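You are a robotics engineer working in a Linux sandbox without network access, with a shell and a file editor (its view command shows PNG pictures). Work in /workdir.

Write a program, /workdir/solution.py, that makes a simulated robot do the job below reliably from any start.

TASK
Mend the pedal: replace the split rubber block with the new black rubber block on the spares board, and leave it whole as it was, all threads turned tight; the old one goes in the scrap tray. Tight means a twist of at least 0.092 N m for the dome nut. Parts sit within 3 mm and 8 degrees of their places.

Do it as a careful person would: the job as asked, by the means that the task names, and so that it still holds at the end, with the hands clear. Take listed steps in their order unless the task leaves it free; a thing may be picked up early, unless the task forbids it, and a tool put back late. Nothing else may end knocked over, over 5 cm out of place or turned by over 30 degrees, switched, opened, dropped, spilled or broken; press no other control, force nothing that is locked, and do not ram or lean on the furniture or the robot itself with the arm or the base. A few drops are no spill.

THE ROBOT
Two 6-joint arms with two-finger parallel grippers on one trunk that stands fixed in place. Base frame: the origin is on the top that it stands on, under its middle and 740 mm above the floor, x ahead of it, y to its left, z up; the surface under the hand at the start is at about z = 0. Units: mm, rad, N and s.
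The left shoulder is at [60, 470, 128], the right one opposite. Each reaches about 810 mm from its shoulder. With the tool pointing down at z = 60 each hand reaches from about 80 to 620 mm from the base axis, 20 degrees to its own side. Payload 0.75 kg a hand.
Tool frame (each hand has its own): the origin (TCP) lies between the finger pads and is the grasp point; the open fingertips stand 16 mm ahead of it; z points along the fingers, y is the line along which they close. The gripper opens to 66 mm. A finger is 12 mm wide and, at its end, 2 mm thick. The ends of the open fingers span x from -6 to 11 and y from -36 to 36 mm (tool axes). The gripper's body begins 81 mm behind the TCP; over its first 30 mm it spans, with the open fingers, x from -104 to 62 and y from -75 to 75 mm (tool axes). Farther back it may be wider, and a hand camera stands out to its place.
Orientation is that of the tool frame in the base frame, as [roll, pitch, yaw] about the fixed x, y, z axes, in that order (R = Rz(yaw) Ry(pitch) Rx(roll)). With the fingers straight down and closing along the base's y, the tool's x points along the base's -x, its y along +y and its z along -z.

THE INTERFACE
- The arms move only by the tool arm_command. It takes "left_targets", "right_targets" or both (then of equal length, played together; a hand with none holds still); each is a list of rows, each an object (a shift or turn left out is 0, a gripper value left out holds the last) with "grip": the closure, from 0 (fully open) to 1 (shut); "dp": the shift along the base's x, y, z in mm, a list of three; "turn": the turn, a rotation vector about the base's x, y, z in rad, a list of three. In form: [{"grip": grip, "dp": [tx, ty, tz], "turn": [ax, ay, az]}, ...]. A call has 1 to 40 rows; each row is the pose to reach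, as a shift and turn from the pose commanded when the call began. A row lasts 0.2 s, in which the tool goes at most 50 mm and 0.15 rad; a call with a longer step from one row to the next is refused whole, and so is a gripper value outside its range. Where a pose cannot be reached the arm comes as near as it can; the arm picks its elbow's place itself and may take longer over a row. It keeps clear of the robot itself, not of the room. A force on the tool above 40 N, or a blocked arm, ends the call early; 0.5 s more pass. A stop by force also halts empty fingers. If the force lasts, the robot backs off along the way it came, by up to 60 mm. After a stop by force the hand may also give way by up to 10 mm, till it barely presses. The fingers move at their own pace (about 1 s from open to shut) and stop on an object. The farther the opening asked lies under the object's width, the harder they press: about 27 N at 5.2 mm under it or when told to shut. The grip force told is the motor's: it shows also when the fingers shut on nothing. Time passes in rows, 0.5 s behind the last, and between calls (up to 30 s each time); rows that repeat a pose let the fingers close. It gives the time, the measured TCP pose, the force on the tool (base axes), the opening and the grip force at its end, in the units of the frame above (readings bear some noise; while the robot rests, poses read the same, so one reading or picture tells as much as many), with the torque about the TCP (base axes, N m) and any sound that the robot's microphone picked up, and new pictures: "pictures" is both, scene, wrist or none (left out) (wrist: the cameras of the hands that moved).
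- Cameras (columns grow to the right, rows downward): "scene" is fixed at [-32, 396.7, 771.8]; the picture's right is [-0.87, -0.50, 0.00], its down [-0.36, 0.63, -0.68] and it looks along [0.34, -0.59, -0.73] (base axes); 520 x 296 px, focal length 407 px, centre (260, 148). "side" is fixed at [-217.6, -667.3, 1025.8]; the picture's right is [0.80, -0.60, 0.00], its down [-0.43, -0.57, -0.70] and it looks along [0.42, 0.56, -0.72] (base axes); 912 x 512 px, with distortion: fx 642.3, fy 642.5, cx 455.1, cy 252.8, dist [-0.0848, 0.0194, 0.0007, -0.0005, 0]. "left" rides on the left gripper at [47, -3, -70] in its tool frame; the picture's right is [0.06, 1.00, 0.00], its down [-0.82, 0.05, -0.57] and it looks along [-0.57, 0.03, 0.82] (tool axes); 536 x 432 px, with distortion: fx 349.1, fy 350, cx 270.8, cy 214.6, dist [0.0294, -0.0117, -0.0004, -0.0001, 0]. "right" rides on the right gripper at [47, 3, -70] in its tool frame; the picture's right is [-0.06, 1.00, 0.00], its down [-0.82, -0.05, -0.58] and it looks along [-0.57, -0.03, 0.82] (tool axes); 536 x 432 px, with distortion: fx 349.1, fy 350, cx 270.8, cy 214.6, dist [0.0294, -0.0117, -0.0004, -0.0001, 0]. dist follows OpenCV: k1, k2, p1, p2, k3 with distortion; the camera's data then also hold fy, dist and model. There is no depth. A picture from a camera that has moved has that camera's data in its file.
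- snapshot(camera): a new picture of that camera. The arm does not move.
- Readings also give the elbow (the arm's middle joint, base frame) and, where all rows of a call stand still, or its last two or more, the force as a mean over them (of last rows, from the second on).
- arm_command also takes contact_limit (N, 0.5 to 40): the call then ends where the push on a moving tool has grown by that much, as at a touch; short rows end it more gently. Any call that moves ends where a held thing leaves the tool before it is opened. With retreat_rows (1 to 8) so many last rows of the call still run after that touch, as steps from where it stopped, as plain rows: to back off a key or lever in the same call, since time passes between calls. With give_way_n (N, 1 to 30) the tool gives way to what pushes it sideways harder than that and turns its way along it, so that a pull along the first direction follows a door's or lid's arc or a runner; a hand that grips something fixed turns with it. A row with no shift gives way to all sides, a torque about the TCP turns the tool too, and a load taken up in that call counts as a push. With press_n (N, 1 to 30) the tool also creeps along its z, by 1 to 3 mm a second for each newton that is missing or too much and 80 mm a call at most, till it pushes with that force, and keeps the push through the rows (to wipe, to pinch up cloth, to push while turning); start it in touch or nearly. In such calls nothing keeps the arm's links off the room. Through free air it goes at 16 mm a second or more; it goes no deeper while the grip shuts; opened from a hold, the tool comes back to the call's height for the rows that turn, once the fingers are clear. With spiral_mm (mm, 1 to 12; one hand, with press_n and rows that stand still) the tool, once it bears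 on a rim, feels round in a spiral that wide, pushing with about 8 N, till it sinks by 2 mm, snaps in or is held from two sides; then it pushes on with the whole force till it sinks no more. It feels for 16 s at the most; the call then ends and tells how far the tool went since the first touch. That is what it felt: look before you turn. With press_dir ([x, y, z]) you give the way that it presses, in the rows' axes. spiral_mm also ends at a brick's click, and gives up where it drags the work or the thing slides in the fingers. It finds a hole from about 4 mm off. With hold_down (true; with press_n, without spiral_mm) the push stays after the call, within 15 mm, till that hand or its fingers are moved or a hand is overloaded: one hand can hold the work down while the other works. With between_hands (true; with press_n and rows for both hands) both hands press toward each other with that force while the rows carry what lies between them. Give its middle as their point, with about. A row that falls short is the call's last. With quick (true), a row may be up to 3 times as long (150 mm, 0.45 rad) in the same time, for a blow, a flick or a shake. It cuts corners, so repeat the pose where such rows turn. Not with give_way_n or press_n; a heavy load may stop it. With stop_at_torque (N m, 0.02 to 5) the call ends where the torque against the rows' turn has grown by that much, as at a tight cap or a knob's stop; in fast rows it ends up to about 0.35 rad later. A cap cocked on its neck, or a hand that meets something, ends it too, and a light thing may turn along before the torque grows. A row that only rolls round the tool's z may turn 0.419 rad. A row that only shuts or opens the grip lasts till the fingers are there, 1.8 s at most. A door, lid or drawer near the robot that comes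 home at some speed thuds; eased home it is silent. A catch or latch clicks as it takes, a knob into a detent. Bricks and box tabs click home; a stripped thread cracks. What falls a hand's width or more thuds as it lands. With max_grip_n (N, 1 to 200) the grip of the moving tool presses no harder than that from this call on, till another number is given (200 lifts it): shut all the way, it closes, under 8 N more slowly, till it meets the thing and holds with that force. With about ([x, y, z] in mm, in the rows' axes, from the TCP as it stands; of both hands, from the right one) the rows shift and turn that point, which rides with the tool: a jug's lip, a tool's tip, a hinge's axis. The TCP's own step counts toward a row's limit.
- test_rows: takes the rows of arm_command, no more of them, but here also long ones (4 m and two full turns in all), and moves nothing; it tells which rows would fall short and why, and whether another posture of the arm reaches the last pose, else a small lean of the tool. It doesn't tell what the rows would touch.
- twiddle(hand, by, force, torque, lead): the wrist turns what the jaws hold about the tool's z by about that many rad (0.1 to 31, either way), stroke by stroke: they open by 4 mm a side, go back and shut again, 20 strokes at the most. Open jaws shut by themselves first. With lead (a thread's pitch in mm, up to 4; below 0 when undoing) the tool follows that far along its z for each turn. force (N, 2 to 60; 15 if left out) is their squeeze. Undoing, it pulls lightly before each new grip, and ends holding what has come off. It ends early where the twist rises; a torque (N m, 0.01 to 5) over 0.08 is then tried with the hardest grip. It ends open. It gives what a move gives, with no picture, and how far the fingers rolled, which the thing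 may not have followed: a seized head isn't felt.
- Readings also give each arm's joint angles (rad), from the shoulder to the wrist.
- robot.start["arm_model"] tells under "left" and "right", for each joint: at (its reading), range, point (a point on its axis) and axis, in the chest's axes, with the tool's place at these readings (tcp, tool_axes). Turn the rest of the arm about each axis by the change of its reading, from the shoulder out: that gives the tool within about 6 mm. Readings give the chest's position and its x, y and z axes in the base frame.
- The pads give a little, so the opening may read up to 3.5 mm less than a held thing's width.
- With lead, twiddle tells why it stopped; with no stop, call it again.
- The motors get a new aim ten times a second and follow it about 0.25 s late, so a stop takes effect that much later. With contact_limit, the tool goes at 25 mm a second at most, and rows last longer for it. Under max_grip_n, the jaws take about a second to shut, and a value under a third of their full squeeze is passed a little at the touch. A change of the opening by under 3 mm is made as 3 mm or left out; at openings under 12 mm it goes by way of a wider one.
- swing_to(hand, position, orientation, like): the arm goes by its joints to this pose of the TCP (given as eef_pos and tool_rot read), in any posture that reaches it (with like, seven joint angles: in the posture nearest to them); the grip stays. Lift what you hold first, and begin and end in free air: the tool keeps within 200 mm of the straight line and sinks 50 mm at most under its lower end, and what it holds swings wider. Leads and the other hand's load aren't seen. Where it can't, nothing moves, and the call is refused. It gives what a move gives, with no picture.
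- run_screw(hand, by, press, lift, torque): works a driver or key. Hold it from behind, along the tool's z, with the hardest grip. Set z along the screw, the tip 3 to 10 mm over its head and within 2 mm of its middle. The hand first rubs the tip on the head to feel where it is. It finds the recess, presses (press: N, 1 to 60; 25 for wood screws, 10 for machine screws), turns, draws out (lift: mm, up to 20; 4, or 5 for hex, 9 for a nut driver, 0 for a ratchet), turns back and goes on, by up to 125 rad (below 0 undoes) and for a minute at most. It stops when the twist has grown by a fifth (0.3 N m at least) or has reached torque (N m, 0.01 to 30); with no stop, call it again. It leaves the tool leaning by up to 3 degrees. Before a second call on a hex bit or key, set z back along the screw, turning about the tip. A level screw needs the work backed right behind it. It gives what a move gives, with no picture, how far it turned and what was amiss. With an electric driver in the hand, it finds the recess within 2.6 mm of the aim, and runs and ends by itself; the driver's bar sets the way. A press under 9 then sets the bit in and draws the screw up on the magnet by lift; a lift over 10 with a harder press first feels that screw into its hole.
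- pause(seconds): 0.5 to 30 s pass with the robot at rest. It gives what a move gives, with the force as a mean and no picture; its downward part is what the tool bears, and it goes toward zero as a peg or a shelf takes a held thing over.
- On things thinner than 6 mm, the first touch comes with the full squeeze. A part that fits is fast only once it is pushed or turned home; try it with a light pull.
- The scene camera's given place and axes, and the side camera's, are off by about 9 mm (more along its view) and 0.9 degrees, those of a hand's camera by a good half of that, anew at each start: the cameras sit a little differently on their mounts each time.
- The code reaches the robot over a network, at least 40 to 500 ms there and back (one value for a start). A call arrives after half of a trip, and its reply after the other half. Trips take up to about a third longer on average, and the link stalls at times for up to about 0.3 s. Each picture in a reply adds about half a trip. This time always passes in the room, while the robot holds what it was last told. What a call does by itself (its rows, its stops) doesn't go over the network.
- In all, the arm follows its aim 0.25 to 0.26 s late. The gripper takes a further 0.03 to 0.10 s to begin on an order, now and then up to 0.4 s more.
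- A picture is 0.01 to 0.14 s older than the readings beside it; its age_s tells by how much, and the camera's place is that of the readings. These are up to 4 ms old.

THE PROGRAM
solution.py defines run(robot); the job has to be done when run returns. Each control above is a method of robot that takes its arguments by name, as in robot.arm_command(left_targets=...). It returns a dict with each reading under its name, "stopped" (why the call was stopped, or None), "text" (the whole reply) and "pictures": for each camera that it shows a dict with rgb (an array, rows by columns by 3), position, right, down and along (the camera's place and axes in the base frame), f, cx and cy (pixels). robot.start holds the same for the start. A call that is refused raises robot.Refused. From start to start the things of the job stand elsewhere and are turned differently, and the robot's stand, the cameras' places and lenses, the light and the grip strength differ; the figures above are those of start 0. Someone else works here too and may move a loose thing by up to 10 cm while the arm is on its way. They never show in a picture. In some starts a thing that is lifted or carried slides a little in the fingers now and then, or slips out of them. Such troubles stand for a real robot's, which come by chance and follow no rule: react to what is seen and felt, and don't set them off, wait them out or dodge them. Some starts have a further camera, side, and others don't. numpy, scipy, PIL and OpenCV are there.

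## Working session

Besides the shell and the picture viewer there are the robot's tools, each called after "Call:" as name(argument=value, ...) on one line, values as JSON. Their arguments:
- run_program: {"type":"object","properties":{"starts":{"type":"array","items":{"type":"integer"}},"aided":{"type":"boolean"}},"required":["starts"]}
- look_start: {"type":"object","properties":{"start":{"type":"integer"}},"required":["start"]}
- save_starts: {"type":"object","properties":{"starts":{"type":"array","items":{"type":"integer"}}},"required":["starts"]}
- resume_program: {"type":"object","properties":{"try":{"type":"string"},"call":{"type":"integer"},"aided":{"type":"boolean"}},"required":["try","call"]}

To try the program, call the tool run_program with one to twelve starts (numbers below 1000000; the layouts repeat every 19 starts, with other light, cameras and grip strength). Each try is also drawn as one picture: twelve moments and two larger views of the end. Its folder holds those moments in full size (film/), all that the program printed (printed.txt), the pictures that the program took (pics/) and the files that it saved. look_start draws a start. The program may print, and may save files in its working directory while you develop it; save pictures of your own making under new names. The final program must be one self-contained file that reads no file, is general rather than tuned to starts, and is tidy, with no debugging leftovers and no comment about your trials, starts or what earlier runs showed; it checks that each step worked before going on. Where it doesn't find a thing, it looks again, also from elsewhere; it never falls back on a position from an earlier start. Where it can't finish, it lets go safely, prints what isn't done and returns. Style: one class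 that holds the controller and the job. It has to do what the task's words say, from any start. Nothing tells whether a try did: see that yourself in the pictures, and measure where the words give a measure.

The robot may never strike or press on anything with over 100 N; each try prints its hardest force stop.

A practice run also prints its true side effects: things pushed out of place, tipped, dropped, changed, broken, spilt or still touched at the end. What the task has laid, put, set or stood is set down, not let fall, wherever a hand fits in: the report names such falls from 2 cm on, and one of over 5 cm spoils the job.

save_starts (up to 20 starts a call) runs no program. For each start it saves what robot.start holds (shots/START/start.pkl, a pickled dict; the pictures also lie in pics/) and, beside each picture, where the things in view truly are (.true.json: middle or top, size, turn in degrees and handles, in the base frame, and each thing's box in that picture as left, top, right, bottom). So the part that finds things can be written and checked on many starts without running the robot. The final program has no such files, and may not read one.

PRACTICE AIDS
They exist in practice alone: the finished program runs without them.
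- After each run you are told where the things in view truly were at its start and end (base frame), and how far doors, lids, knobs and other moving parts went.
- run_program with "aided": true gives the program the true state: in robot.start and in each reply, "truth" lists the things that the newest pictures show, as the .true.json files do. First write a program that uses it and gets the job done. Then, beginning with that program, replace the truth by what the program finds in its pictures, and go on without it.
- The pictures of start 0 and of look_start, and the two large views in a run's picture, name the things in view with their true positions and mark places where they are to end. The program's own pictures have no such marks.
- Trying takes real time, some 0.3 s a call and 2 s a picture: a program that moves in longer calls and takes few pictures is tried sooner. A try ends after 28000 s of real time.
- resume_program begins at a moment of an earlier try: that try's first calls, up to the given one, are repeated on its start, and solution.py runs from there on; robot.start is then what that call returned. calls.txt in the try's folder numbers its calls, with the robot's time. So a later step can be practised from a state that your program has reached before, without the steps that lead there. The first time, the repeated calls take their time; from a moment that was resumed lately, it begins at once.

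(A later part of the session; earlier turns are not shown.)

```bash
cd /workdir; ls; ls my runs; cat my/core.py
```

```text
my
pics
runs
shots
solution.py
start0
my:
__pycache__
a1.py
a2.py
a3.py
a4.py
a5.py
a6.py
a7.py
a8.py
a9.py
arm.py
bundle.py
cal.pkl
core.py
dbg.py
geo.py
kin.py
mont.py
mount.pkl
scenes.png
sides.png
v.py
vis.py
x.py
x2.py
z.py
z1.png
z2.png

runs:
002_start4
003_start4
004_start1
004_start13
004_start14
004_start23
004_start3
004_start6
005_start14
import itertools
from types import SimpleNamespace as Record

import cv2
import numpy as np
from numpy.linalg import inv, norm
from scipy.ndimage import gaussian_filter1d
from scipy.optimize import least_squares
from scipy.spatial import ConvexHull
from scipy.spatial.transform import Rotation

# ---------------------------------------------------------------- poses (4 x 4; mm, rad)

X, Y, Z = np.eye(3)
PI = np.pi


def turn(vector):
    return cv2.Rodrigues(np.asarray(vector, float))[0]


def rotvec(R):
    return Rotation.from_matrix(R).as_rotvec()


def frame(p=(0, 0, 0), R=np.eye(3)):
    T = np.eye(4)
    T[:3, :3], T[:3, 3] = R, p
    return T


def flat(x=0, y=0, z=0, yaw=0):
    return frame((x, y, z), turn(Z * yaw))


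def spun(axis, angle):
    return frame(R=turn(axis * angle))


def carry(T, points):
    return np.asarray(points, float) @ T[:3, :3].T + T[:3, 3]


def twist(x):
    return frame(x[:3], turn(x[3:]))


def untwist(T):
    return np.r_[T[:3, 3], rotvec(T[:3, :3])]


def gap(A, B):
    """Shift and turn, in base axes, that take pose B to pose A."""
    return np.r_[A[:3, 3] - B[:3, 3], rotvec(A[:3, :3] @ B[:3, :3].T)]


def yaw_of(T):
    return np.arctan2(T[1, 0], T[0, 0])


def wrap(angle, period=2 * PI):
    return (angle + period / 2) % period - period / 2


def pointing_down(p, yaw=0., lean=0.):
    """A tool pose with the fingers down, turned by yaw and leant about the closing line."""
    return frame(p, turn(Z * yaw) @ np.diag([-1., 1, -1]) @ turn(Y * lean))


# ---------------------------------------------------------------- the arm

MIRROR = {'left': np.array([-1, 1, 1, -1, 1, -1.]), 'right': np.ones(6)}
UPPER_ARM, FOREARM, HAND = np.array([59.7, 0, 300]), 300., 199.7
LOWEST = np.array([-2.9, -1.7, .36, -2.9, .25, -2.95])
HIGHEST = np.array([2.9, 1.17, 3., 2.9, 2.12, 2.95])
DEAD_BAND = np.array([.004, .017, .008, .004, .004, .004])


def forward(shoulder, q):
    T = frame(shoulder)
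    shifts = (0 * Z, 0 * Z, UPPER_ARM, FOREARM * Z, 0 * Z, 0 * Z)
    for axis, shift, angle in zip((Z, Y, Y, Z, Y, Z), shifts, q):
        T = T @ frame(shift, turn(axis * angle))
    return T @ frame(HAND * Z)


def backward(shoulder, T, roll=0.):
    """Joint angles for a tool pose (elbow up, last joint nearest to roll), or None."""
    wrist = T[:3, 3] - HAND * T[:3, 2] - shoulder
    upper, span = norm(UPPER_ARM), norm(wrist)
    bend = (span ** 2 - upper ** 2 - FOREARM ** 2) / (2 * upper * FOREARM)
    if abs(bend) >= 1:
        return None
    bend, crank = np.arccos(bend), np.arctan2(UPPER_ARM[0], UPPER_ARM[2])
    waist = np.arctan2(wrist[1], wrist[0])
    lift = (np.arctan2(norm(wrist[:2]), wrist[2]) - crank
            - np.arctan2(FOREARM * np.sin(bend), upper + FOREARM * np.cos(bend)))
    R = (turn(Z * waist) @ turn(Y * (lift + bend + crank))).T @ T[:3, :3]
    return np.array([waist, lift, bend + crank, np.arctan2(R[1, 2], R[0, 2]),
                     np.arccos(np.clip(R[2, 2], -1, 1)),
                     roll + wrap(np.arctan2(R[2, 1], -R[2, 0]) - roll)])


# ---------------------------------------------------------------- shapes: lists of convex solids

def solid(points, tone='any', creases=True):
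    """The hull of the points. Its tone says how its outline stands out in a picture."""
    points = np.asarray(points, float)
    hull = ConvexHull(points)
    planes = hull.equations
    edges = [(np.delete(corners, k), (planes[i], planes[j]))
             for i, (corners, beside) in enumerate(zip(hull.simplices, hull.neighbors))
             for k, j in enumerate(beside) if j > i and planes[i, :3] @ planes[j, :3] < .9999]
    ends, faces = (np.array(column) for column in zip(*edges))
    sharp = ((faces[:, 0, :3] * faces[:, 1, :3]).sum(1) < .9) & creases
    return Record(points=points, ends=ends, faces=faces, sharp=sharp, tone=tone,
                  planes=np.unique(planes.round(5), axis=0))


def placed(T, shape):
    back = inv(T)
    return [Record(points=carry(T, s.points), ends=s.ends, faces=s.faces @ back, sharp=s.sharp,
                   tone=s.tone, planes=s.planes @ back) for s in shape]


def box(length, width, z0, z1, x=0., y=0.):
    return [(x + a * length / 2, y + b * width / 2, z)
            for a in (-1, 1) for b in (-1, 1) for z in (z0, z1)]


def lathe(rings, sides=16):
    angles = (np.arange(sides) + .5) * 2 * PI / sides
    return [(r * np.cos(a), r * np.sin(a), z) for r, z in rings for a in angles]


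TIP = 16.2
FINGER = np.array([(8.47, -.05, TIP), (8.47, 1.52, TIP), (-1.51, -.05, TIP), (-1.51, 1.52, TIP),
                   (14.49, 2.98, -14), (14.49, 14.94, -14), (-12.38, 2.98, -14), (-12.38, 14.94, -14)])
FINGER_END = [[solid(FINGER * (1, side, 1), 'dark', False)] for side in (-1, 1)]
FINGER_WHOLE = [[solid(np.vstack([FINGER[:4], FINGER[:4] + 2.2 * (FINGER[4:] - FINGER[:4])])
                       * (1, side, 1))] for side in (-1, 1)]


def fingers(width, halves=FINGER_WHOLE):
    return placed(flat(y=-width / 2), halves[0]) + placed(flat(y=width / 2), halves[1])


# ---------------------------------------------------------------- fitting shapes to pictures

def make_view(picture):
    """A picture without distortion, with its camera."""
    rgb, f = picture['rgb'], picture['f']
    K = np.array([[f, 0, picture['cx']], [0, f, picture['cy']], [0, 0, 1]])
    if 'dist' in picture:
        lens = K.copy()
        lens[1, 1] = picture['fy']
        maps = cv2.initUndistortRectifyMap(lens, np.asarray(picture['dist'], float), None, K,
                                           rgb.shape[1::-1], cv2.CV_32FC1)
        rgb = cv2.remap(rgb, *maps, cv2.INTER_CUBIC, borderMode=cv2.BORDER_REPLICATE)
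    axes = np.array([picture['right'], picture['down'], picture['along']]).T
    return Record(rgb=rgb.astype(np.float32), f=f, centre=K[:2, 2] - .5, size=np.array(rgb.shape[1::-1]),
                  camera=frame(picture['position'], Rotation.from_matrix(axes).as_matrix()))


def pixels(view, P):
    return P[..., :2] / np.maximum(P[..., 2:], 1e-3) * view.f + view.centre


def hidden(P, shape, margin=0.):
    """Which points (camera frame) lie behind a solid of the shape."""
    behind = np.zeros(len(P), bool)
    for s in shape:
        slope = P @ s.planes[:, :3].T
        slope[np.abs(slope) < 1e-9] = 1e-9
        t = (margin - .03 - s.planes[:, 3]) / slope
        behind |= np.where(slope < 0, t, 0).max(1) < np.minimum(np.where(slope > 0, t, 1).min(1), 1)
    return behind


def outline(view, shape, cover=(), step=4.):
    """Points along the visible edges of a shape (camera frame), with their outward normals."""
    rows = []
    for k, s in enumerate(shape):
        front = s.faces[:, :, 3] > 0
        rim = front[:, 0] != front[:, 1]
        A, B = s.points[s.ends[:, 0]], s.points[s.ends[:, 1]]
        use = (rim | (front.all(1) & s.sharp)) & (A[:, 2] > 8) & (B[:, 2] > 8)
        A, B, rim = A[use], B[use], rim[use]
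        along = pixels(view, B) - pixels(view, A)
        length = norm(along, axis=1) + 1e-9
        count = np.clip(np.round(length / step), 1, 200).astype(int)
        edge = np.repeat(np.arange(len(count)), count)
        t = (np.arange(count.sum()) - np.repeat(np.cumsum(count) - count, count) + .5) / count[edge]
        P = A[edge] + t[:, None] * (B - A)[edge]
        N = (along[:, ::-1] * (1, -1) / length[:, None])[edge]
        N *= np.sign((N * (pixels(view, P) - pixels(view, s.points.mean(0)))).sum(1))[:, None]
        rows.append(np.c_[P, N, (length / count / step)[edge], rim[edge], np.full(len(edge), k)])
    rows = np.vstack(rows)
    uv = pixels(view, rows[:, :3])
    rows = rows[((uv > 3) & (uv < view.size - 4)).all(1)]
    rows = rows[~hidden(rows[:, :3], shape) & ~hidden(rows[:, :3], cover, .8)]
    part = rows[:, 7].astype(int)
    tone = np.where(rows[:, 6] > 0, np.array([s.tone for s in shape])[part], 'any')
    return Record(P=rows[:, :3], uv=pixels(view, rows[:, :3]), N=rows[:, 3:5], weight=rows[:, 5],
                  part=part, tone=tone)


def edges_across(view, line, reach):
    """Offsets and strengths (0 to 1) of the picture's edges across each point of an outline."""
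    step = max(.5, reach / 20)
    offsets = np.arange(-reach, reach + step / 2, step)
    profile = 0
    for aside in (-1.5, 0, 1.5):
        at = (line.uv + aside * line.N[:, ::-1] * (1, -1))[:, None] + offsets[:, None] * line.N[:, None]
        profile = profile + cv2.remap(view.rgb, at.astype(np.float32), None, cv2.INTER_LINEAR,
                                      borderMode=cv2.BORDER_REPLICATE) / 3
    blur = max(.7 / step, .8)
    slope = gaussian_filter1d(profile, blur, axis=1, order=1, mode='nearest') * blur * 2.5
    slope /= gaussian_filter1d(profile, 3 * blur, axis=1, mode='nearest').mean(2, keepdims=True) + 30
    r = norm(slope, axis=2) / 1.7
    for tone, colour in (('blue', (1, 0, -1)), ('dark', (1 / 3, 1 / 3, 1 / 3))):
        r[line.tone == tone] = np.maximum(slope[line.tone == tone] @ colour, 0)
    before, r, after = r[:, :-2], r[:, 1:-1], r[:, 2:]
    fine = np.clip(.5 * (before - after) / np.minimum(before - 2 * r + after, -1e-9), -1, 1)
    return offsets[1:-1] + fine * step, ((r >= before) & (r > after)) * r ** 2 / (r ** 2 + .12 ** 2)


def fit(view, shape, pose, spread, cover=(), reaches=(10, 6, 3, 3), expected=None):
    """Moves a shape from pose till its edges lie on those of the picture.

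    spread: how far (3 shifts, 3 turns, in the shape's own axes) it may be from the expected pose.
    """
    to_camera = inv(view.camera)
    T, T0 = to_camera @ pose, to_camera @ (pose if expected is None else expected)
    cover = placed(to_camera, cover)
    prior = np.diag(1 / np.asarray(spread, float) ** 2)
    for reach in reaches:
        line = outline(view, placed(T, shape), cover)
        if len(line.P) < 6:
            return Record(pose=pose, score=0., length=0., info=np.zeros((6, 6)))
        offsets, strength = edges_across(view, line, reach + 2)
        M = carry(inv(T), line.P)
        for sigma in np.geomspace(reach * .6, max(reach * .2, .6), 6):
            P = carry(T, M)
            off = offsets - ((pixels(view, P) - line.uv) * line.N).sum(1)[:, None]
            pull = strength * np.exp(-.5 * (off / sigma) ** 2)
            total = pull.sum(1)
            weight = line.weight * total / (total + .3) / (2 * sigma) ** 2
            G = np.c_[line.N, -(line.N * P[:, :2]).sum(1) / P[:, 2]] * (view.f / P[:, 2:]) @ T[:3, :3]
            J = np.c_[G, np.cross(M, G)]
            info = J.T @ (J * weight[:, None])
            drive = J.T @ (weight * (pull * off).sum(1) / (total + 1e-9)) - prior @ untwist(inv(T0) @ T)
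            T = T @ twist(np.linalg.solve(info + prior, drive))
    hits = (strength * np.exp(-.5 * off ** 2)).max(1)
    return Record(pose=view.camera @ T, score=hits @ line.weight / line.weight.sum(),
                  length=line.weight.sum(), info=info)
```

```bash
cd /workdir; cat my/dbg.py; cat my/x2.py; cat my/x.py; cat solution.py; cat shots/0/pics/*scene*.true.json | head -80
```

```text
from core import *
import pickle,glob
def grid(ims,nc):
    h=max(i.shape[0] for i in ims); w=max(i.shape[1] for i in ims); nr=(len(ims)+nc-1)//nc
    o=np.zeros((nr*h,nc*w,3),np.uint8)
    for k,i in enumerate(ims): o[k//nc*h:k//nc*h+i.shape[0],k%nc*w:k%nc*w+i.shape[1]]=i
    return o
def save(im,n='z1.png'): cv2.imwrite('/workdir/my/'+n,np.ascontiguousarray(im[...,::-1]))
def draw(v,shapes,cover=(),sc=2,crop=None,txt=None,gamma=.8):
    im=cv2.resize((255*(np.clip(v.rgb,0,255)/255.)**gamma).astype(np.uint8),None,fx=sc,fy=sc,interpolation=cv2.INTER_CUBIC if sc>1 else cv2.INTER_AREA)
    if len(shapes):
        o=outline(v,placed(inv(v.camera),shapes),placed(inv(v.camera),cover),step=3.5/sc)
        for u in (o.uv+.5)*sc-.5: im[int(round(u[1])),int(round(u[0]))]=(0,255,0)
    if crop: im=im[int(crop[1]*sc):int(crop[3]*sc),int(crop[0]*sc):int(crop[2]*sc)].copy()
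    if txt is not None: cv2.putText(im,str(txt),(4,14),0,.45,(255,255,0),1,cv2.LINE_AA)
    return im
np.set_printoptions(linewidth=200,suppress=True,precision=2)
import sys,pickle; sys.path.insert(0,'/workdir/my')
from arm import *
class X:
    def __init__(s,r):
        s.r=r; s.last=r.start; s.log=[('start',{},r.start,None)]
        s.arm={h:arm_from(r.start,h) for h in('left','right')}
        s.qc={h:s.q(h) for h in s.arm}
    def q(s,h): return solve(s.arm[h],tool(s.last,h),np.array(s.last[h+'_joint angles'])[J6])[0]
    def goq(s,h,qs,hold=1,grip=None,**k):
        a=s.arm[h]; T0=forward(a,s.qc[h])[0]; q0=s.qc[h]; rows=[]
        for q1 in qs:
            g=gap(forward(a,q1)[0],forward(a,q0)[0])
            n=int(max(np.linalg.norm(g[:3])/35,np.abs(q1-q0).max()/.1,np.linalg.norm(g[3:])/.11))+1
            rows+=[q0+(q1-q0)*i/n for i in range(1,n+1)]; q0=q1
        rows+=[q0]*hold
        while rows:
            part,rows=rows[:40],rows[40:]; T0=forward(a,s.qc[h])[0]
            R=[dict(dp=g[:3].tolist(),turn=g[3:].tolist(),**({} if grip is None else dict(grip=grip))) for g in(gap(forward(a,q)[0],T0) for q in part)]
            o=s.r.arm_command(**{h+'_targets':R},**(k if not rows else {})); s.last=o; s.qc[h]=part[-1]
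            s.log.append(('cmd',h,o,s.qc[h].copy()))
            if o['stopped']: print('STOP',o['stopped']); raise SystemExit
import numpy as np, pickle, os, sys
from scipy.spatial.transform import Rotation as Rot
def rv(v): return Rot.from_rotvec(v).as_matrix()
DOWN=np.diag([-1.,1,-1])
def down(yaw,lean=0): return rv([0,0,yaw])@DOWN@rv([0,lean,0])
def short(o,h):
    keep=[l for l in o['text'].split('\n') if not any(l.startswith(k) for k in('left_','right_','chest','t:','left joints','right joints'))]
    return f"t {o['t']} p {o[h+'_eef_pos']} rot {o[h+'_tool_rot']} F {o[h+'_wrist_force']} T {o[h+'_wrist_torque']} w {o[h+'_width']} g {o[h+'_gripper_force']} q6 {o[h+'_joint angles'][6]} | "+' / '.join(keep)
class X:
    def __init__(s,r):
        s.r=r; s.last=r.start; s.log=[('start',{},r.start)]
        s.cmd={h:s.pose(h) for h in('left','right')}
    def pose(s,h): return np.array(s.last[h+'_eef_pos']),Rot.from_euler('xyz',s.last[h+'_tool_rot']).as_matrix()
    def call(s,n,**k):
        o=getattr(s.r,n)(**k); s.log.append((n,k,o))
        if 'left_eef_pos' in o: s.last=o
        return o
    def by(s,h,d,w=(0,0,0),grip=None,step=30,hold=1,say=True,**k):
        d=np.array(d,float);w=np.array(w,float)
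        n=int(max(np.linalg.norm(d)/step,np.linalg.norm(w)/.14))+1
        rows=[dict(dp=(d*min(1,i/n)).tolist(),turn=(w*min(1,i/n)).tolist()) for i in range(1,n+1+hold)]
        if grip is not None:
            for r in rows: r['grip']=grip
        o=s.call('arm_command',**{h+'_targets':rows},**k)
        if say: print(len(s.log)-1,h,short(o,h))
        return o
    def go(s,h,p,R,it=1,**k):
        for i in range(it):
            q,Q=s.pose(h)
            o=s.by(h,p-q,Rot.from_matrix(R@Q.T).as_rotvec(),say=i==it-1,**{a:b for a,b in k.items() if a!='pictures' or i==it-1})
        return o
import sys; sys.path.insert(0,'/workdir/my')
from x2 import *
def run(robot):
    x=X(robot)
    try:
        x.goq('right',[solve(x.arm['right'],frame([260,-400,300],down(0)),x.qc['right'])[0]])
        h='left'; q0=solve(x.arm[h],frame([280,60,200],down(0)),x.qc[h])[0]
        x.goq(h,[q0]); x.goq(h,[q0],hold=10)
        for j in range(6):
            for k in list(range(1,9))+list(range(7,-9,-1))+list(range(-7,1)):
                q=q0.copy(); q[j]+=k*.006; x.goq(h,[q],hold=0)
        rng=np.random.default_rng(0)
        for t in range(12):
            q=q0+rng.normal(size=6)*.05
            x.goq(h,[q],hold=0); x.goq(h,[q],hold=5)
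            x.goq(h,[q+np.array([.012,.025,.025,.025,.025,.015])*(-.8)**i for i in range(10)]+[q],hold=0)
    finally:
        pickle.dump(x.log,open('log.pkl','wb'))
{"time_s": 0.0, "things": [{"name": "pedal holder", "centre": [328.0, 15.0, 67.0], "size": [130.0, 100.0, 134.0], "yaw": -75.0, "tilt": 0, "foot_top_z": [0.0, 134.0], "box": [167, 167, 230, 234]}, {"name": "black rubber block", "centre": [319.0, 48.0, 88.0], "size": [24.0, 24.0, 66.0], "yaw": -75.0, "tilt": 0, "foot_top_z": [55.0, 121.0], "box": [181, 183, 200, 208]}, {"name": "black rubber block", "centre": [365.0, 123.0, 33.0], "size": [24.0, 24.0, 66.0], "yaw": -129.0, "tilt": 0, "foot_top_z": [0.0, 66.0], "box": [145, 213, 164, 241]}, {"name": "pedal end plate", "centre": [328.0, 15.0, 126.0], "size": [94.0, 29.0, 11.0], "yaw": -75.0, "tilt": 0, "foot_top_z": [121.0, 132.0], "box": [180, 153, 208, 191]}, {"name": "dome nut", "centre": [319.0, 48.0, 132.0], "size": [12.0, 14.0, 16.0], "yaw": -75.0, "tilt": 0, "foot_top_z": [124.0, 139.0], "box": [184, 178, 192, 187]}, {"name": "dome nut", "centre": [337.0, -18.0, 132.0], "size": [12.0, 14.0, 16.0], "yaw": -75.0, "tilt": 0, "foot_top_z": [124.0, 139.0], "box": [196, 152, 203, 161]}, {"name": "split rubber block", "centre": [337.0, -18.0, 88.0], "size": [24.0, 24.0, 66.0], "yaw": -75.0, "tilt": 0, "foot_top_z": [55.0, 121.0], "box": [199, 158, 210, 183]}, {"name": "scrap tray", "top": [281.0, -192.0, 4.0], "size": [140.0, 110.0], "yaw": -92.0}, {"name": "scrap tray", "centre": [281.0, -192.0, 15.0], "size": [150.0, 120.0, 30.0], "yaw": -92.0, "tilt": 0, "foot_top_z": [0.0, 30.0], "box": [228, 119, 298, 181]}, {"name": "spares board", "centre": [252.0, 207.0, 16.0], "size": [180.0, 140.0, 32.0], "yaw": -88.0, "tilt": 0, "foot_top_z": [0.0, 32.0], "box": [140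, 240, 231, 296]}, {"name": "pedal leaflet", "centre": [537.0, -6.0, 133.0], "size": [420.0, 193.0, 265.0], "yaw": -87.0, "tilt": 0, "foot_top_z": [0.0, 265.0], "box": [0, 21, 213, 240]}, {"name": "folded blue shorts", "centre": [361.0, -460.0, 24.0], "size": [317.0, 278.0, 16.0], "yaw": -89.0, "tilt": 0, "foot_top_z": [16.0, 32.0], "box": [216, 47, 343, 124]}, {"name": "folded orange t-shirt", "centre": [360.0, 457.0, 31.0], "size": [215.0, 244.0, 21.0], "yaw": -89.0, "tilt": 0, "foot_top_z": [21.0, 41.0]}, {"name": "folded blue shorts", "centre": [367.0, -454.0, 8.0], "size": [317.0, 278.0, 16.0], "yaw": -91.0, "tilt": 0, "foot_top_z": [0.0, 16.0], "box": [213, 74, 341, 130]}, {"name": "folded orange t-shirt", "centre": [368.0, 462.0, 10.0], "size": [215.0, 244.0, 21.0], "yaw": -91.0, "tilt": 0, "foot_top_z": [-2.0, 22.0]}]}
```

View /workdir/start0/pics/000_scene.png

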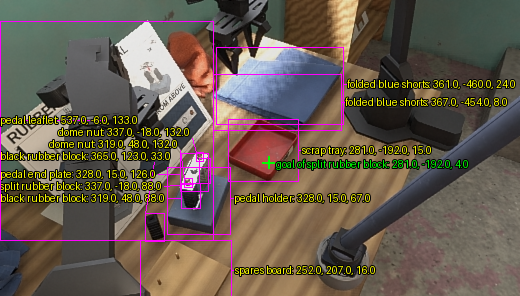

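```bash
cd /workdir; cat my/geo.py; cat my/kin.py; cat my/mont.py; cat my/v.py; ls runs/004_start1 runs/004_start1/pics | head -30; for f in my/a[5-9].py; do echo "## $f"; cat $f; done | head -200
```

```text
from vis import *
D=dict(hx=130,hy=100,hz=40,px=94,py=26,p0=121,p1=123.6,lx=36,ly=29,lz=132,lt=1.5,n0=123.6,n1=134.5,n2=139.4,nr=5.4,nt=3.0,naf=12,sr=4,sz=134,sb=7,rx=34,bw=24)
def model(D,nuts=(0,0)):
    d=NS(**D)
    S=[solid(box(d.hx,d.hy,0,d.hz),'blue'),solid(box(d.px,d.py,d.p0,d.p1))]
    for s in(-1,1):
        S.append(solid(box(d.lx,d.lt,d.p0,d.lz,y=s*(d.ly-d.lt)/2)))
        S.append(solid(lathe([(d.naf/3**.5,d.n0),(d.naf/3**.5,d.n1)],6,s*d.rx)))
        S.append(solid(lathe([(d.nr,d.n1),(d.nt,d.n2)],24,s*d.rx)))
        S.append(solid(box(d.bw,d.bw,55,121,s*d.rx),'dark' if s<0 else 'any',False))
    S.append(solid(lathe([(d.sb,d.p1),(d.sr,d.sz)],24)))
    return S
def fingers(w,pad=0):
    return [solid([(x,s*(w/2+y),z) for x,y,z in [(-7,0,16),(7,0,16),(-7,3,16),(7,3,16),(-14,0,-60),(18,0,-60),(-14,50,-60),(18,50,-60)]]) for s in(-1,1)]
import numpy as np,pickle,json
from scipy.spatial.transform import Rotation as Rot
from scipy.optimize import least_squares
class Arm:
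    def __init__(s,m,chest):
        s.at=np.array(m['at']); s.rng=np.array(m['range']); s.pt=np.array(m['point'])+chest; s.ax=np.array(m['axis'])
        s.T0=np.eye(4); s.T0[:3,:3]=Rot.from_matrix(np.array(m['tool_axes']).T).as_matrix(); s.T0[:3,3]=np.array(m['tcp'])+chest
    def fk(s,q):
        T=np.eye(4)
        for i in range(7):
            if i==2: continue
            R=Rot.from_rotvec(s.ax[i]/np.linalg.norm(s.ax[i])*(q[i]-s.at[i])).as_matrix()
            A=np.eye(4);A[:3,:3]=R;A[:3,3]=s.pt[i]-R@s.pt[i]; T=T@A
        return T@s.T0
def truth(s):
    th={}
    for c in ['scene','side','left','right']:
        try: d=json.load(open(f'/workdir/shots/{s}/pics/000_{c}.true.json'))
        except: continue
        for t in d['things']:
            if 'centre' in t: th[(t['name'],tuple(t['centre']))]=t
            elif 'top' in t: th[(t['name']+' top',tuple(t['top']))]=dict(t,centre=t['top'],name=t['name']+' top')
    return list(th.values())
if __name__=='__main__':
    d=pickle.load(open('/workdir/shots/0/start.pkl','rb'))
    for h in ['left','right']:
        a=Arm(d['arm_model'][h],np.array(d['chest position']))
        P=a.pt
        print(h,np.linalg.norm(P[3]-P[1]),np.linalg.norm(P[5]-P[3]),np.linalg.norm(a.T0[:3,3]-P[5]))
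        print(a.fk(np.zeros(7)).round(2))
    for s in range(19):
        o=[]
        for t in truth(s):
            if t['name'] in('dome nut','scrap tray top') or (t['name']=='black rubber block' and t['centre'][2]<60):
                c=np.array(t['centre'][:2]); o.append((t['name'][:5],-c[1],int(np.linalg.norm(c-[60,470])),int(np.linalg.norm(c-[60,-470]))))
        print(s,[(a,c,d) for a,b,c,d in sorted(o)])
import pickle,cv2,numpy as np,sys
def load(s): return pickle.load(open(f'/workdir/shots/{s}/start.pkl','rb'))
def grid(ims,nc):
    h=max(i.shape[0] for i in ims); w=max(i.shape[1] for i in ims)
    nr=(len(ims)+nc-1)//nc
    o=np.zeros((nr*h,nc*w,3),np.uint8)
    for k,i in enumerate(ims): o[k//nc*h:k//nc*h+i.shape[0],k%nc*w:k%nc*w+i.shape[1]]=i
    return o
def save(n,im): cv2.imwrite('/workdir/my/'+n,im[...,::-1])
if __name__=='__main__':
    ims=[]
    for s in range(12):
        i=load(s)['pictures']['scene']['rgb'].copy(); cv2.putText(i,str(s),(5,20),0,.7,(255,255,0),2); ims.append(i)
    save('scenes.png',grid(ims,3))
    ims=[]
    for s in range(12):
        try: i=load(s)['pictures']['side']['rgb'].copy()
        except: continue
        cv2.putText(i,str(s),(5,20),0,.7,(255,255,0),2); ims.append(i)
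    save('sides.png',grid(ims[:6],2))
from mont import *
# usage: v.py run cam ncol x0 y0 x1 y1 scale idx...
r=sys.argv[1]; import glob
d=glob.glob(f'/workdir/runs/{r}*')[0]
cam=sys.argv[2]; nc=int(sys.argv[3]); x0,y0,x1,y1=map(int,sys.argv[4:8]); sc=float(sys.argv[8])
fs=[f'{d}/pics/{int(i):03d}_{cam}.png' for i in sys.argv[9:]] or sorted(glob.glob(f'{d}/pics/*_{cam}.png'))
ims=[]
for f in fs:
    i=cv2.imread(f)[y0:y1,x0:x1,::-1]; i=cv2.resize(i,None,fx=sc,fy=sc,interpolation=cv2.INTER_CUBIC if sc>1 else cv2.INTER_AREA)
    cv2.putText(i,f.split('/')[-1][:3],(5,20),0,.6,(255,255,0),2); ims.append(i)
save('z1.png',grid(ims,nc))
runs/004_start1:
calls.txt
film
film.png
log.pkl
pics
printed.txt
solution.py

runs/004_start1/pics:
000_left.json
000_left.png
000_right.json
000_right.png
000_scene.json
000_scene.png
000_side.json
000_side.png
003_left.json
003_left.png
005_left.json
005_left.png
006_left.json
006_left.png
007_left.json
007_left.png
009_left.json
009_left.png
010_left.json
010_left.png
## my/a5.py
from a4 import *
out={}
for r in runs:
    st=pickle.load(open(r+'/log.pkl','rb'))[0][2]
    for h in('left','right'):
        a=arm_from(st,h); X=[c for c in C if c['run']==r and c['h']==h]; med=np.median([c['fit'] for c in X]); X=[c for c in X if c['fit']>med-.08]
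        for c in X:
            c['qq']=solve(a,c['tool'],c['q'])[0]; c['M']=inv(c['tool'])@c['cam']
            c['L']=np.linalg.cholesky(inv(c['cov']*1+np.diag([.2,.2,.2,.002,.002,.002])**2)).T
        M=X[0]['M']@twist(np.mean([untwist(inv(X[0]['M'])@c['M']) for c in X],0))
        line=f'{r[-7:]} {h:5} Msd {np.std([untwist(inv(M)@c["M"]) for c in X],0)*[1,1,1,1e3,1e3,1e3]}'
        for mode in(1,0):
            def res(x,raw=False):
                W=X[0]['W']@twist(np.r_[x[12:14],mode*x[15:18],x[14]]); o=[]
                for c in X:
                    cam=forward(a,c['qq']+x[:6])[0]@M@twist(x[6:12])
                    o.append(gap(W@inv(c['T'])@inv(M),cam@inv(M)) if raw else c['L']@untwist(inv(c['T'])@inv(cam)@W))
                if raw: return np.array(o)
                return np.r_[np.ravel(o),x/np.r_[[.03]*6,5,5,5,.01,.01,.01,3,3,.02,3,.01,.01]]
            s=least_squares(res,np.zeros(18),loss='soft_l1'); e=res(s.x,True)*[1,1,1,57.3,57.3,57.3]
            line+=f' | {np.sqrt(np.mean(e[:,:3]**2)):.2f}mm {np.sqrt(np.mean(e[:,3:]**2)):.2f}d W {s.x[12:18]*[1,1,57,1,57,57]}'
        out[r,h]=(s.x,M); print(line)
pickle.dump(out,open('mount.pkl','wb'))
from mont import *
L=pickle.load(open('/workdir/runs/004_start14/log.pkl','rb'))
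ims=[l[2]['pictures']['left']['rgb'] for l in L[1:] if l[1]=='left' and l[2].get('pictures')][:2]
save('z1.png',grid([(255*(cv2.resize(i[120:,70:470],None,fx=2,fy=2,interpolation=cv2.INTER_CUBIC)/255.)**.5).astype(np.uint8) for i in ims],2))
## my/a6.py
from a4 import *
mt=pickle.load(open('mount.pkl','rb'))
def axes(a,q):
    Rs=Rot.from_rotvec(a.ax*(q-a.at)[:,None]).as_matrix(); R=np.eye(3); p=np.zeros(3); ax=[];pt=[]
    for i in range(6):
        ax.append(R@a.ax[i]); pt.append(R@a.pt[i]+p); p=p+R@(a.pt[i]-Rs[i]@a.pt[i]); R=R@Rs[i]
    return np.array(ax),np.array(pt)
def col(ax,pt,p): return np.r_[np.cross(ax,p-pt),ax]
tot={}
for r in runs:
    st=pickle.load(open(r+'/log.pkl','rb'))[0][2]
    for h in('left','right'):
        a=arm_from(st,h); X=[c for c in C if c['run']==r and c['h']==h]; med=np.median([c['fit'] for c in X]); X=[c for c in X if c['fit']>med-.08]
        x,M=mt[r,h]; W=X[0]['W']@twist(np.r_[x[12:14],0,0,0,x[14]]); line=f'{r[-7:]} {h:5}'
        for src,ext in[('tool',''),('cam',''),('q',''),('q','f'),('q','l'),('q','s'),('q','g'),('q','b'),('q','h')]:
            A=[];b=[]
            for c in X:
                q={'tool':lambda:solve(a,c['tool'],c['q'])[0],'cam':lambda:solve(a,c['cam']@inv(M),c['q'])[0],'q':lambda:c['q']}[src]()
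                cam=forward(a,q+x[:6])[0]@M@twist(x[6:12]); ax,pt=axes(a,q+x[:6])
                P=carry(W,[0,0,110]); Wp=cam@c['T']; e=np.r_[carry(Wp,[0,0,110])-P,gap(Wp,W)[3:]]
                cols=[col(ax[i],pt[i],P) for i in range(6)]; jc=list(cols)
                cols+=[np.r_[cam[:3,i],0,0,0] for i in range(3)]+[col(cam[:3,i],cam[:3,3],P) for i in range(3)]+[np.eye(6)[i] for i in(0,1,5)]
                z=(P-cam[:3,3])@cam[:3,2]
                if ext=='f': cols.append(np.r_[cam[:3,2]*z,0,0,0])
                if ext=='l': cols+=[np.r_[pt[2]-pt[1],0,0,0],np.r_[pt[4]-pt[2],0,0,0],np.r_[ax[1],0,0,0]]
                if ext=='s': cols+=[jc[i]*(q[i]-a.at[i]) for i in range(6)]
                if ext=='h': cols+=[jc[i]*f(2*q[i]) for i in (3,4,5) for f in(np.sin,np.cos)]
                if ext=='g': cols+=[jc[i]*grav(a,q)[i] for i in range(1,6)]
                if ext=='b': cols+=[jc[i]*np.tanh((c['qc']-q)[i]/.003) for i in range(6)]
                A.append(np.array(cols).T*WT[:,None]);b.append(e*WT)
            A=np.vstack(A);b=np.concatenate(b); s=np.linalg.lstsq(A,b,rcond=1e-6)[0]; e=(b-A@s).reshape(-1,6)
            v=np.sqrt((e**2).sum()/(e.size-len(s))); line+=f' {src}{ext} {v:.2f}'; tot.setdefault(src+ext,[]).append(v)
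            if ext=='f': line+=f' ({s[-1]:.3f})'
            if ext=='l': line+=f' ({s[-3]:.3f} {s[-2]:.3f} {s[-1]:.1f})'
        print(line)
print({k:round(np.mean(v),3) for k,v in tot.items()})
## my/a7.py
from arm import *
from mont import *
from scipy.optimize import least_squares
np.set_printoptions(linewidth=200,suppress=True,precision=2)
mt=pickle.load(open('mount.pkl','rb'))
data=[]
for (r,h),(x,M) in mt.items():
    L=pickle.load(open(r+'/log.pkl','rb'))
    O=[l[2] for l in L[1:] if l[1]==h and l[2].get('pictures')][:3]
    data.append(NS(T0=inv(M@twist(x[6:12])),V=[view(o['pictures'][h]) for o in O],w=[o[h+'_width'] for o in O],name=r[-7:]+h))
# tip: xa xb z y_in y_out ; root at z=-14
G=dict(xa=5.,xb=-5.,zt=16.,yi=0.,yo=2.,ra=11.,rb=-6.,ri=.5,ro=16.,zb=16.,rc=11.)
def fing(G,w):
    g=NS(**G); zr=-14
    return [solid([(x,s*(w/2+y),z) for x,y,z in[(g.xa,g.yi,g.zt),(g.xa,g.yo,g.zt),(g.xb,g.yi,g.zb),(g.xb,g.yo,g.zb),(g.ra,g.ri,zr),(g.ra,g.ro,zr),(g.rb,g.ri,zr),(g.rb,g.ro,zr)]],'dark',False) for s in(-1,1)]
free=['xa','xb','zt','yi','yo','ra','rb','ri','ro']
for d in data: d.T=d.T0
for rd in range(12):
    G['zb']=G['zt']
    H=np.eye(len(free))*.3; g=np.zeros(len(free)); fits=[]; back=[]
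    for d in data:
        info=np.diag(1/np.array([.5,.5,.5,.003,.003,.006])**2); A=info.copy(); B=0; ga=-info@untwist(inv(d.T0)@d.T)
        for v,w in zip(d.V,d.w):
            S=fing(G,w); parts=placed(d.T,S); o=outline(v,parts); reach=[12,12,8,8,5,5,3,3,3,3,3,3][rd]
            s,r=responses(v,o,parts,reach); k=r*np.exp(-.5*(s/(reach*.5))**2); res=(k*s).sum(1)/(k.sum(1)+1e-9)
            M=carry(inv(d.T),o.P); wt=o.w*k.sum(1)/(k.sum(1)+.3)*(M[:,2]>-13.5)*.1; fits.append(np.sqrt(wt@res**2/wt.sum()))
            idx=np.array([S[p].idx[e] for p,e in zip(o.part,o.edge)])+8*o.part[:,None]
            def pts(G):
                G=dict(G,zb=G['zt']); A=np.vstack([s.pts for s in fing(G,w)]); return A[idx[:,0]]*(1-o.t[:,None])+A[idx[:,1]]*o.t[:,None]
            P=o.P; Gr=np.c_[o.N,-(o.N*P[:,:2]).sum(1)/P[:,2]]*(v.f/P[:,2:])@d.T[:3,:3]
            J=np.c_[Gr,np.cross(M,Gr)]; K=np.array([((pts({**G,k:G[k]+.01})-M)*Gr).sum(1)/.01 for k in free]).T
            A+=J.T@(J*wt[:,None]); B=B+J.T@(K*wt[:,None]); ga+=J.T@(wt*res); H+=K.T@(K*wt[:,None]); g+=K.T@(wt*res)
        H-=B.T@np.linalg.solve(A,B); g-=B.T@np.linalg.solve(A,ga); back.append((A,B,ga))
    dx=np.linalg.solve(H,g)
    for k,e in zip(free,dx): G[k]+=e
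    for d,(A,B,ga) in zip(data,back): d.T=d.T@twist(np.linalg.solve(A,ga-B@dx))
    if rd%3==2: print(round(np.mean(fits),2),{k:round(float(G[k]),2) for k in free})
for d in data: print(d.name,untwist(inv(d.T0)@d.T)*[1,1,1,1e3,1e3,1e3],d.w)
G['zb']=G['zt']
d=data[4]
save('z1.png',grid([draw(v,fing(G,w),d.T,sc=2)[240:640,200:900] for v,w in zip(d.V[:2],d.w)],2))
## my/a8.py
from arm import *
import pickle,glob
np.set_printoptions(linewidth=200,suppress=True,precision=1)
allK=[]
for r in sorted(glob.glob('/workdir/runs/004*')):
    L=pickle.load(open(r+'/log.pkl','rb')); st=L[0][2]
    for h in('left','right'):
        a=arm_from(st,h); lag=[];tau=[];mv=[];qp=None;prev=None
        for l in L[1:]:
            if l[1]!=h: continue
            q=np.array(l[2][h+'_joint angles'])[J6]; J=forward(a,q)[1]
            lag.append((l[3]-q)*1e3); tau.append(J.T@np.r_[np.array(l[2][h+'_wrist_force'])/1e3,l[2][h+'_wrist_torque']])
        lag=np.array(lag);tau=np.array(tau)
        K=[np.polyfit(lag[:,j]/1e3,tau[:,j],1) for j in range(6)]
        sd=[np.std(lag[:,j]-np.polyval(np.polyfit(tau[:,j],lag[:,j],1),tau[:,j])) for j in range(6)]
        print(r[-7:],h[0],'lo',np.percentile(lag,12,axis=0),'hi',np.percentile(lag,88,axis=0),'K',np.array(K)[:,0],'sd',np.array(sd))
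print(np.c_[lag,tau*10][4:24])
## my/a9.py
from arm import *
import pickle,glob
np.set_printoptions(linewidth=220,suppress=True,precision=1)
L=pickle.load(open(glob.glob('/workdir/runs/005*')[0]+'/log.pkl','rb')); h='left'; a=arm_from(L[0][2],h)
L=L[2:]
Q=np.array([solve(a,tool(l[2],h),l[3])[0] for l in L]); C=np.array([l[3] for l in L]); lag=(C-Q)*1e3
tau=np.array([forward(a,q)[1].T@np.r_[np.array(l[2][h+'_wrist_force'])/1e3,l[2][h+'_wrist_torque']] for q,l in zip(Q,L)])
print(lag[:2])
for j in range(6):
    s=slice(2+32*j,2+32*j+32); print('j',j,'q',((Q[s,j]-C[0,j])*1e3).round().astype(int)); print('  lag',lag[s,j].round().astype(int)); print('  tau',(tau[s,j]*10).round().astype(int),'others moved',np.ptp(Q[s],axis=0)*1e3)
for t in range(12): print(*[lag[194+3*t+k].round().astype(int) for k in range(3)],np.sign(C[194+3*t]-C[193+3*t]).astype(int))
print('RAW')
R=np.array([np.array(l[2][h+'_joint angles'])[J6] for l in L])
print('ik-raw sd',np.std(Q-R,axis=0)*1e3)
for j in (1,2,4):
    s=slice(2+32*j,2+32*j+32)
    for k in (1,2,4): print(j,k,((R[s,k]-C[0,k])*1e3).round().astype(int))
P=np.array([l[2][h+'_eef_pos'] for l in L]); print(P[162:194].T-P[162][:,None])
```

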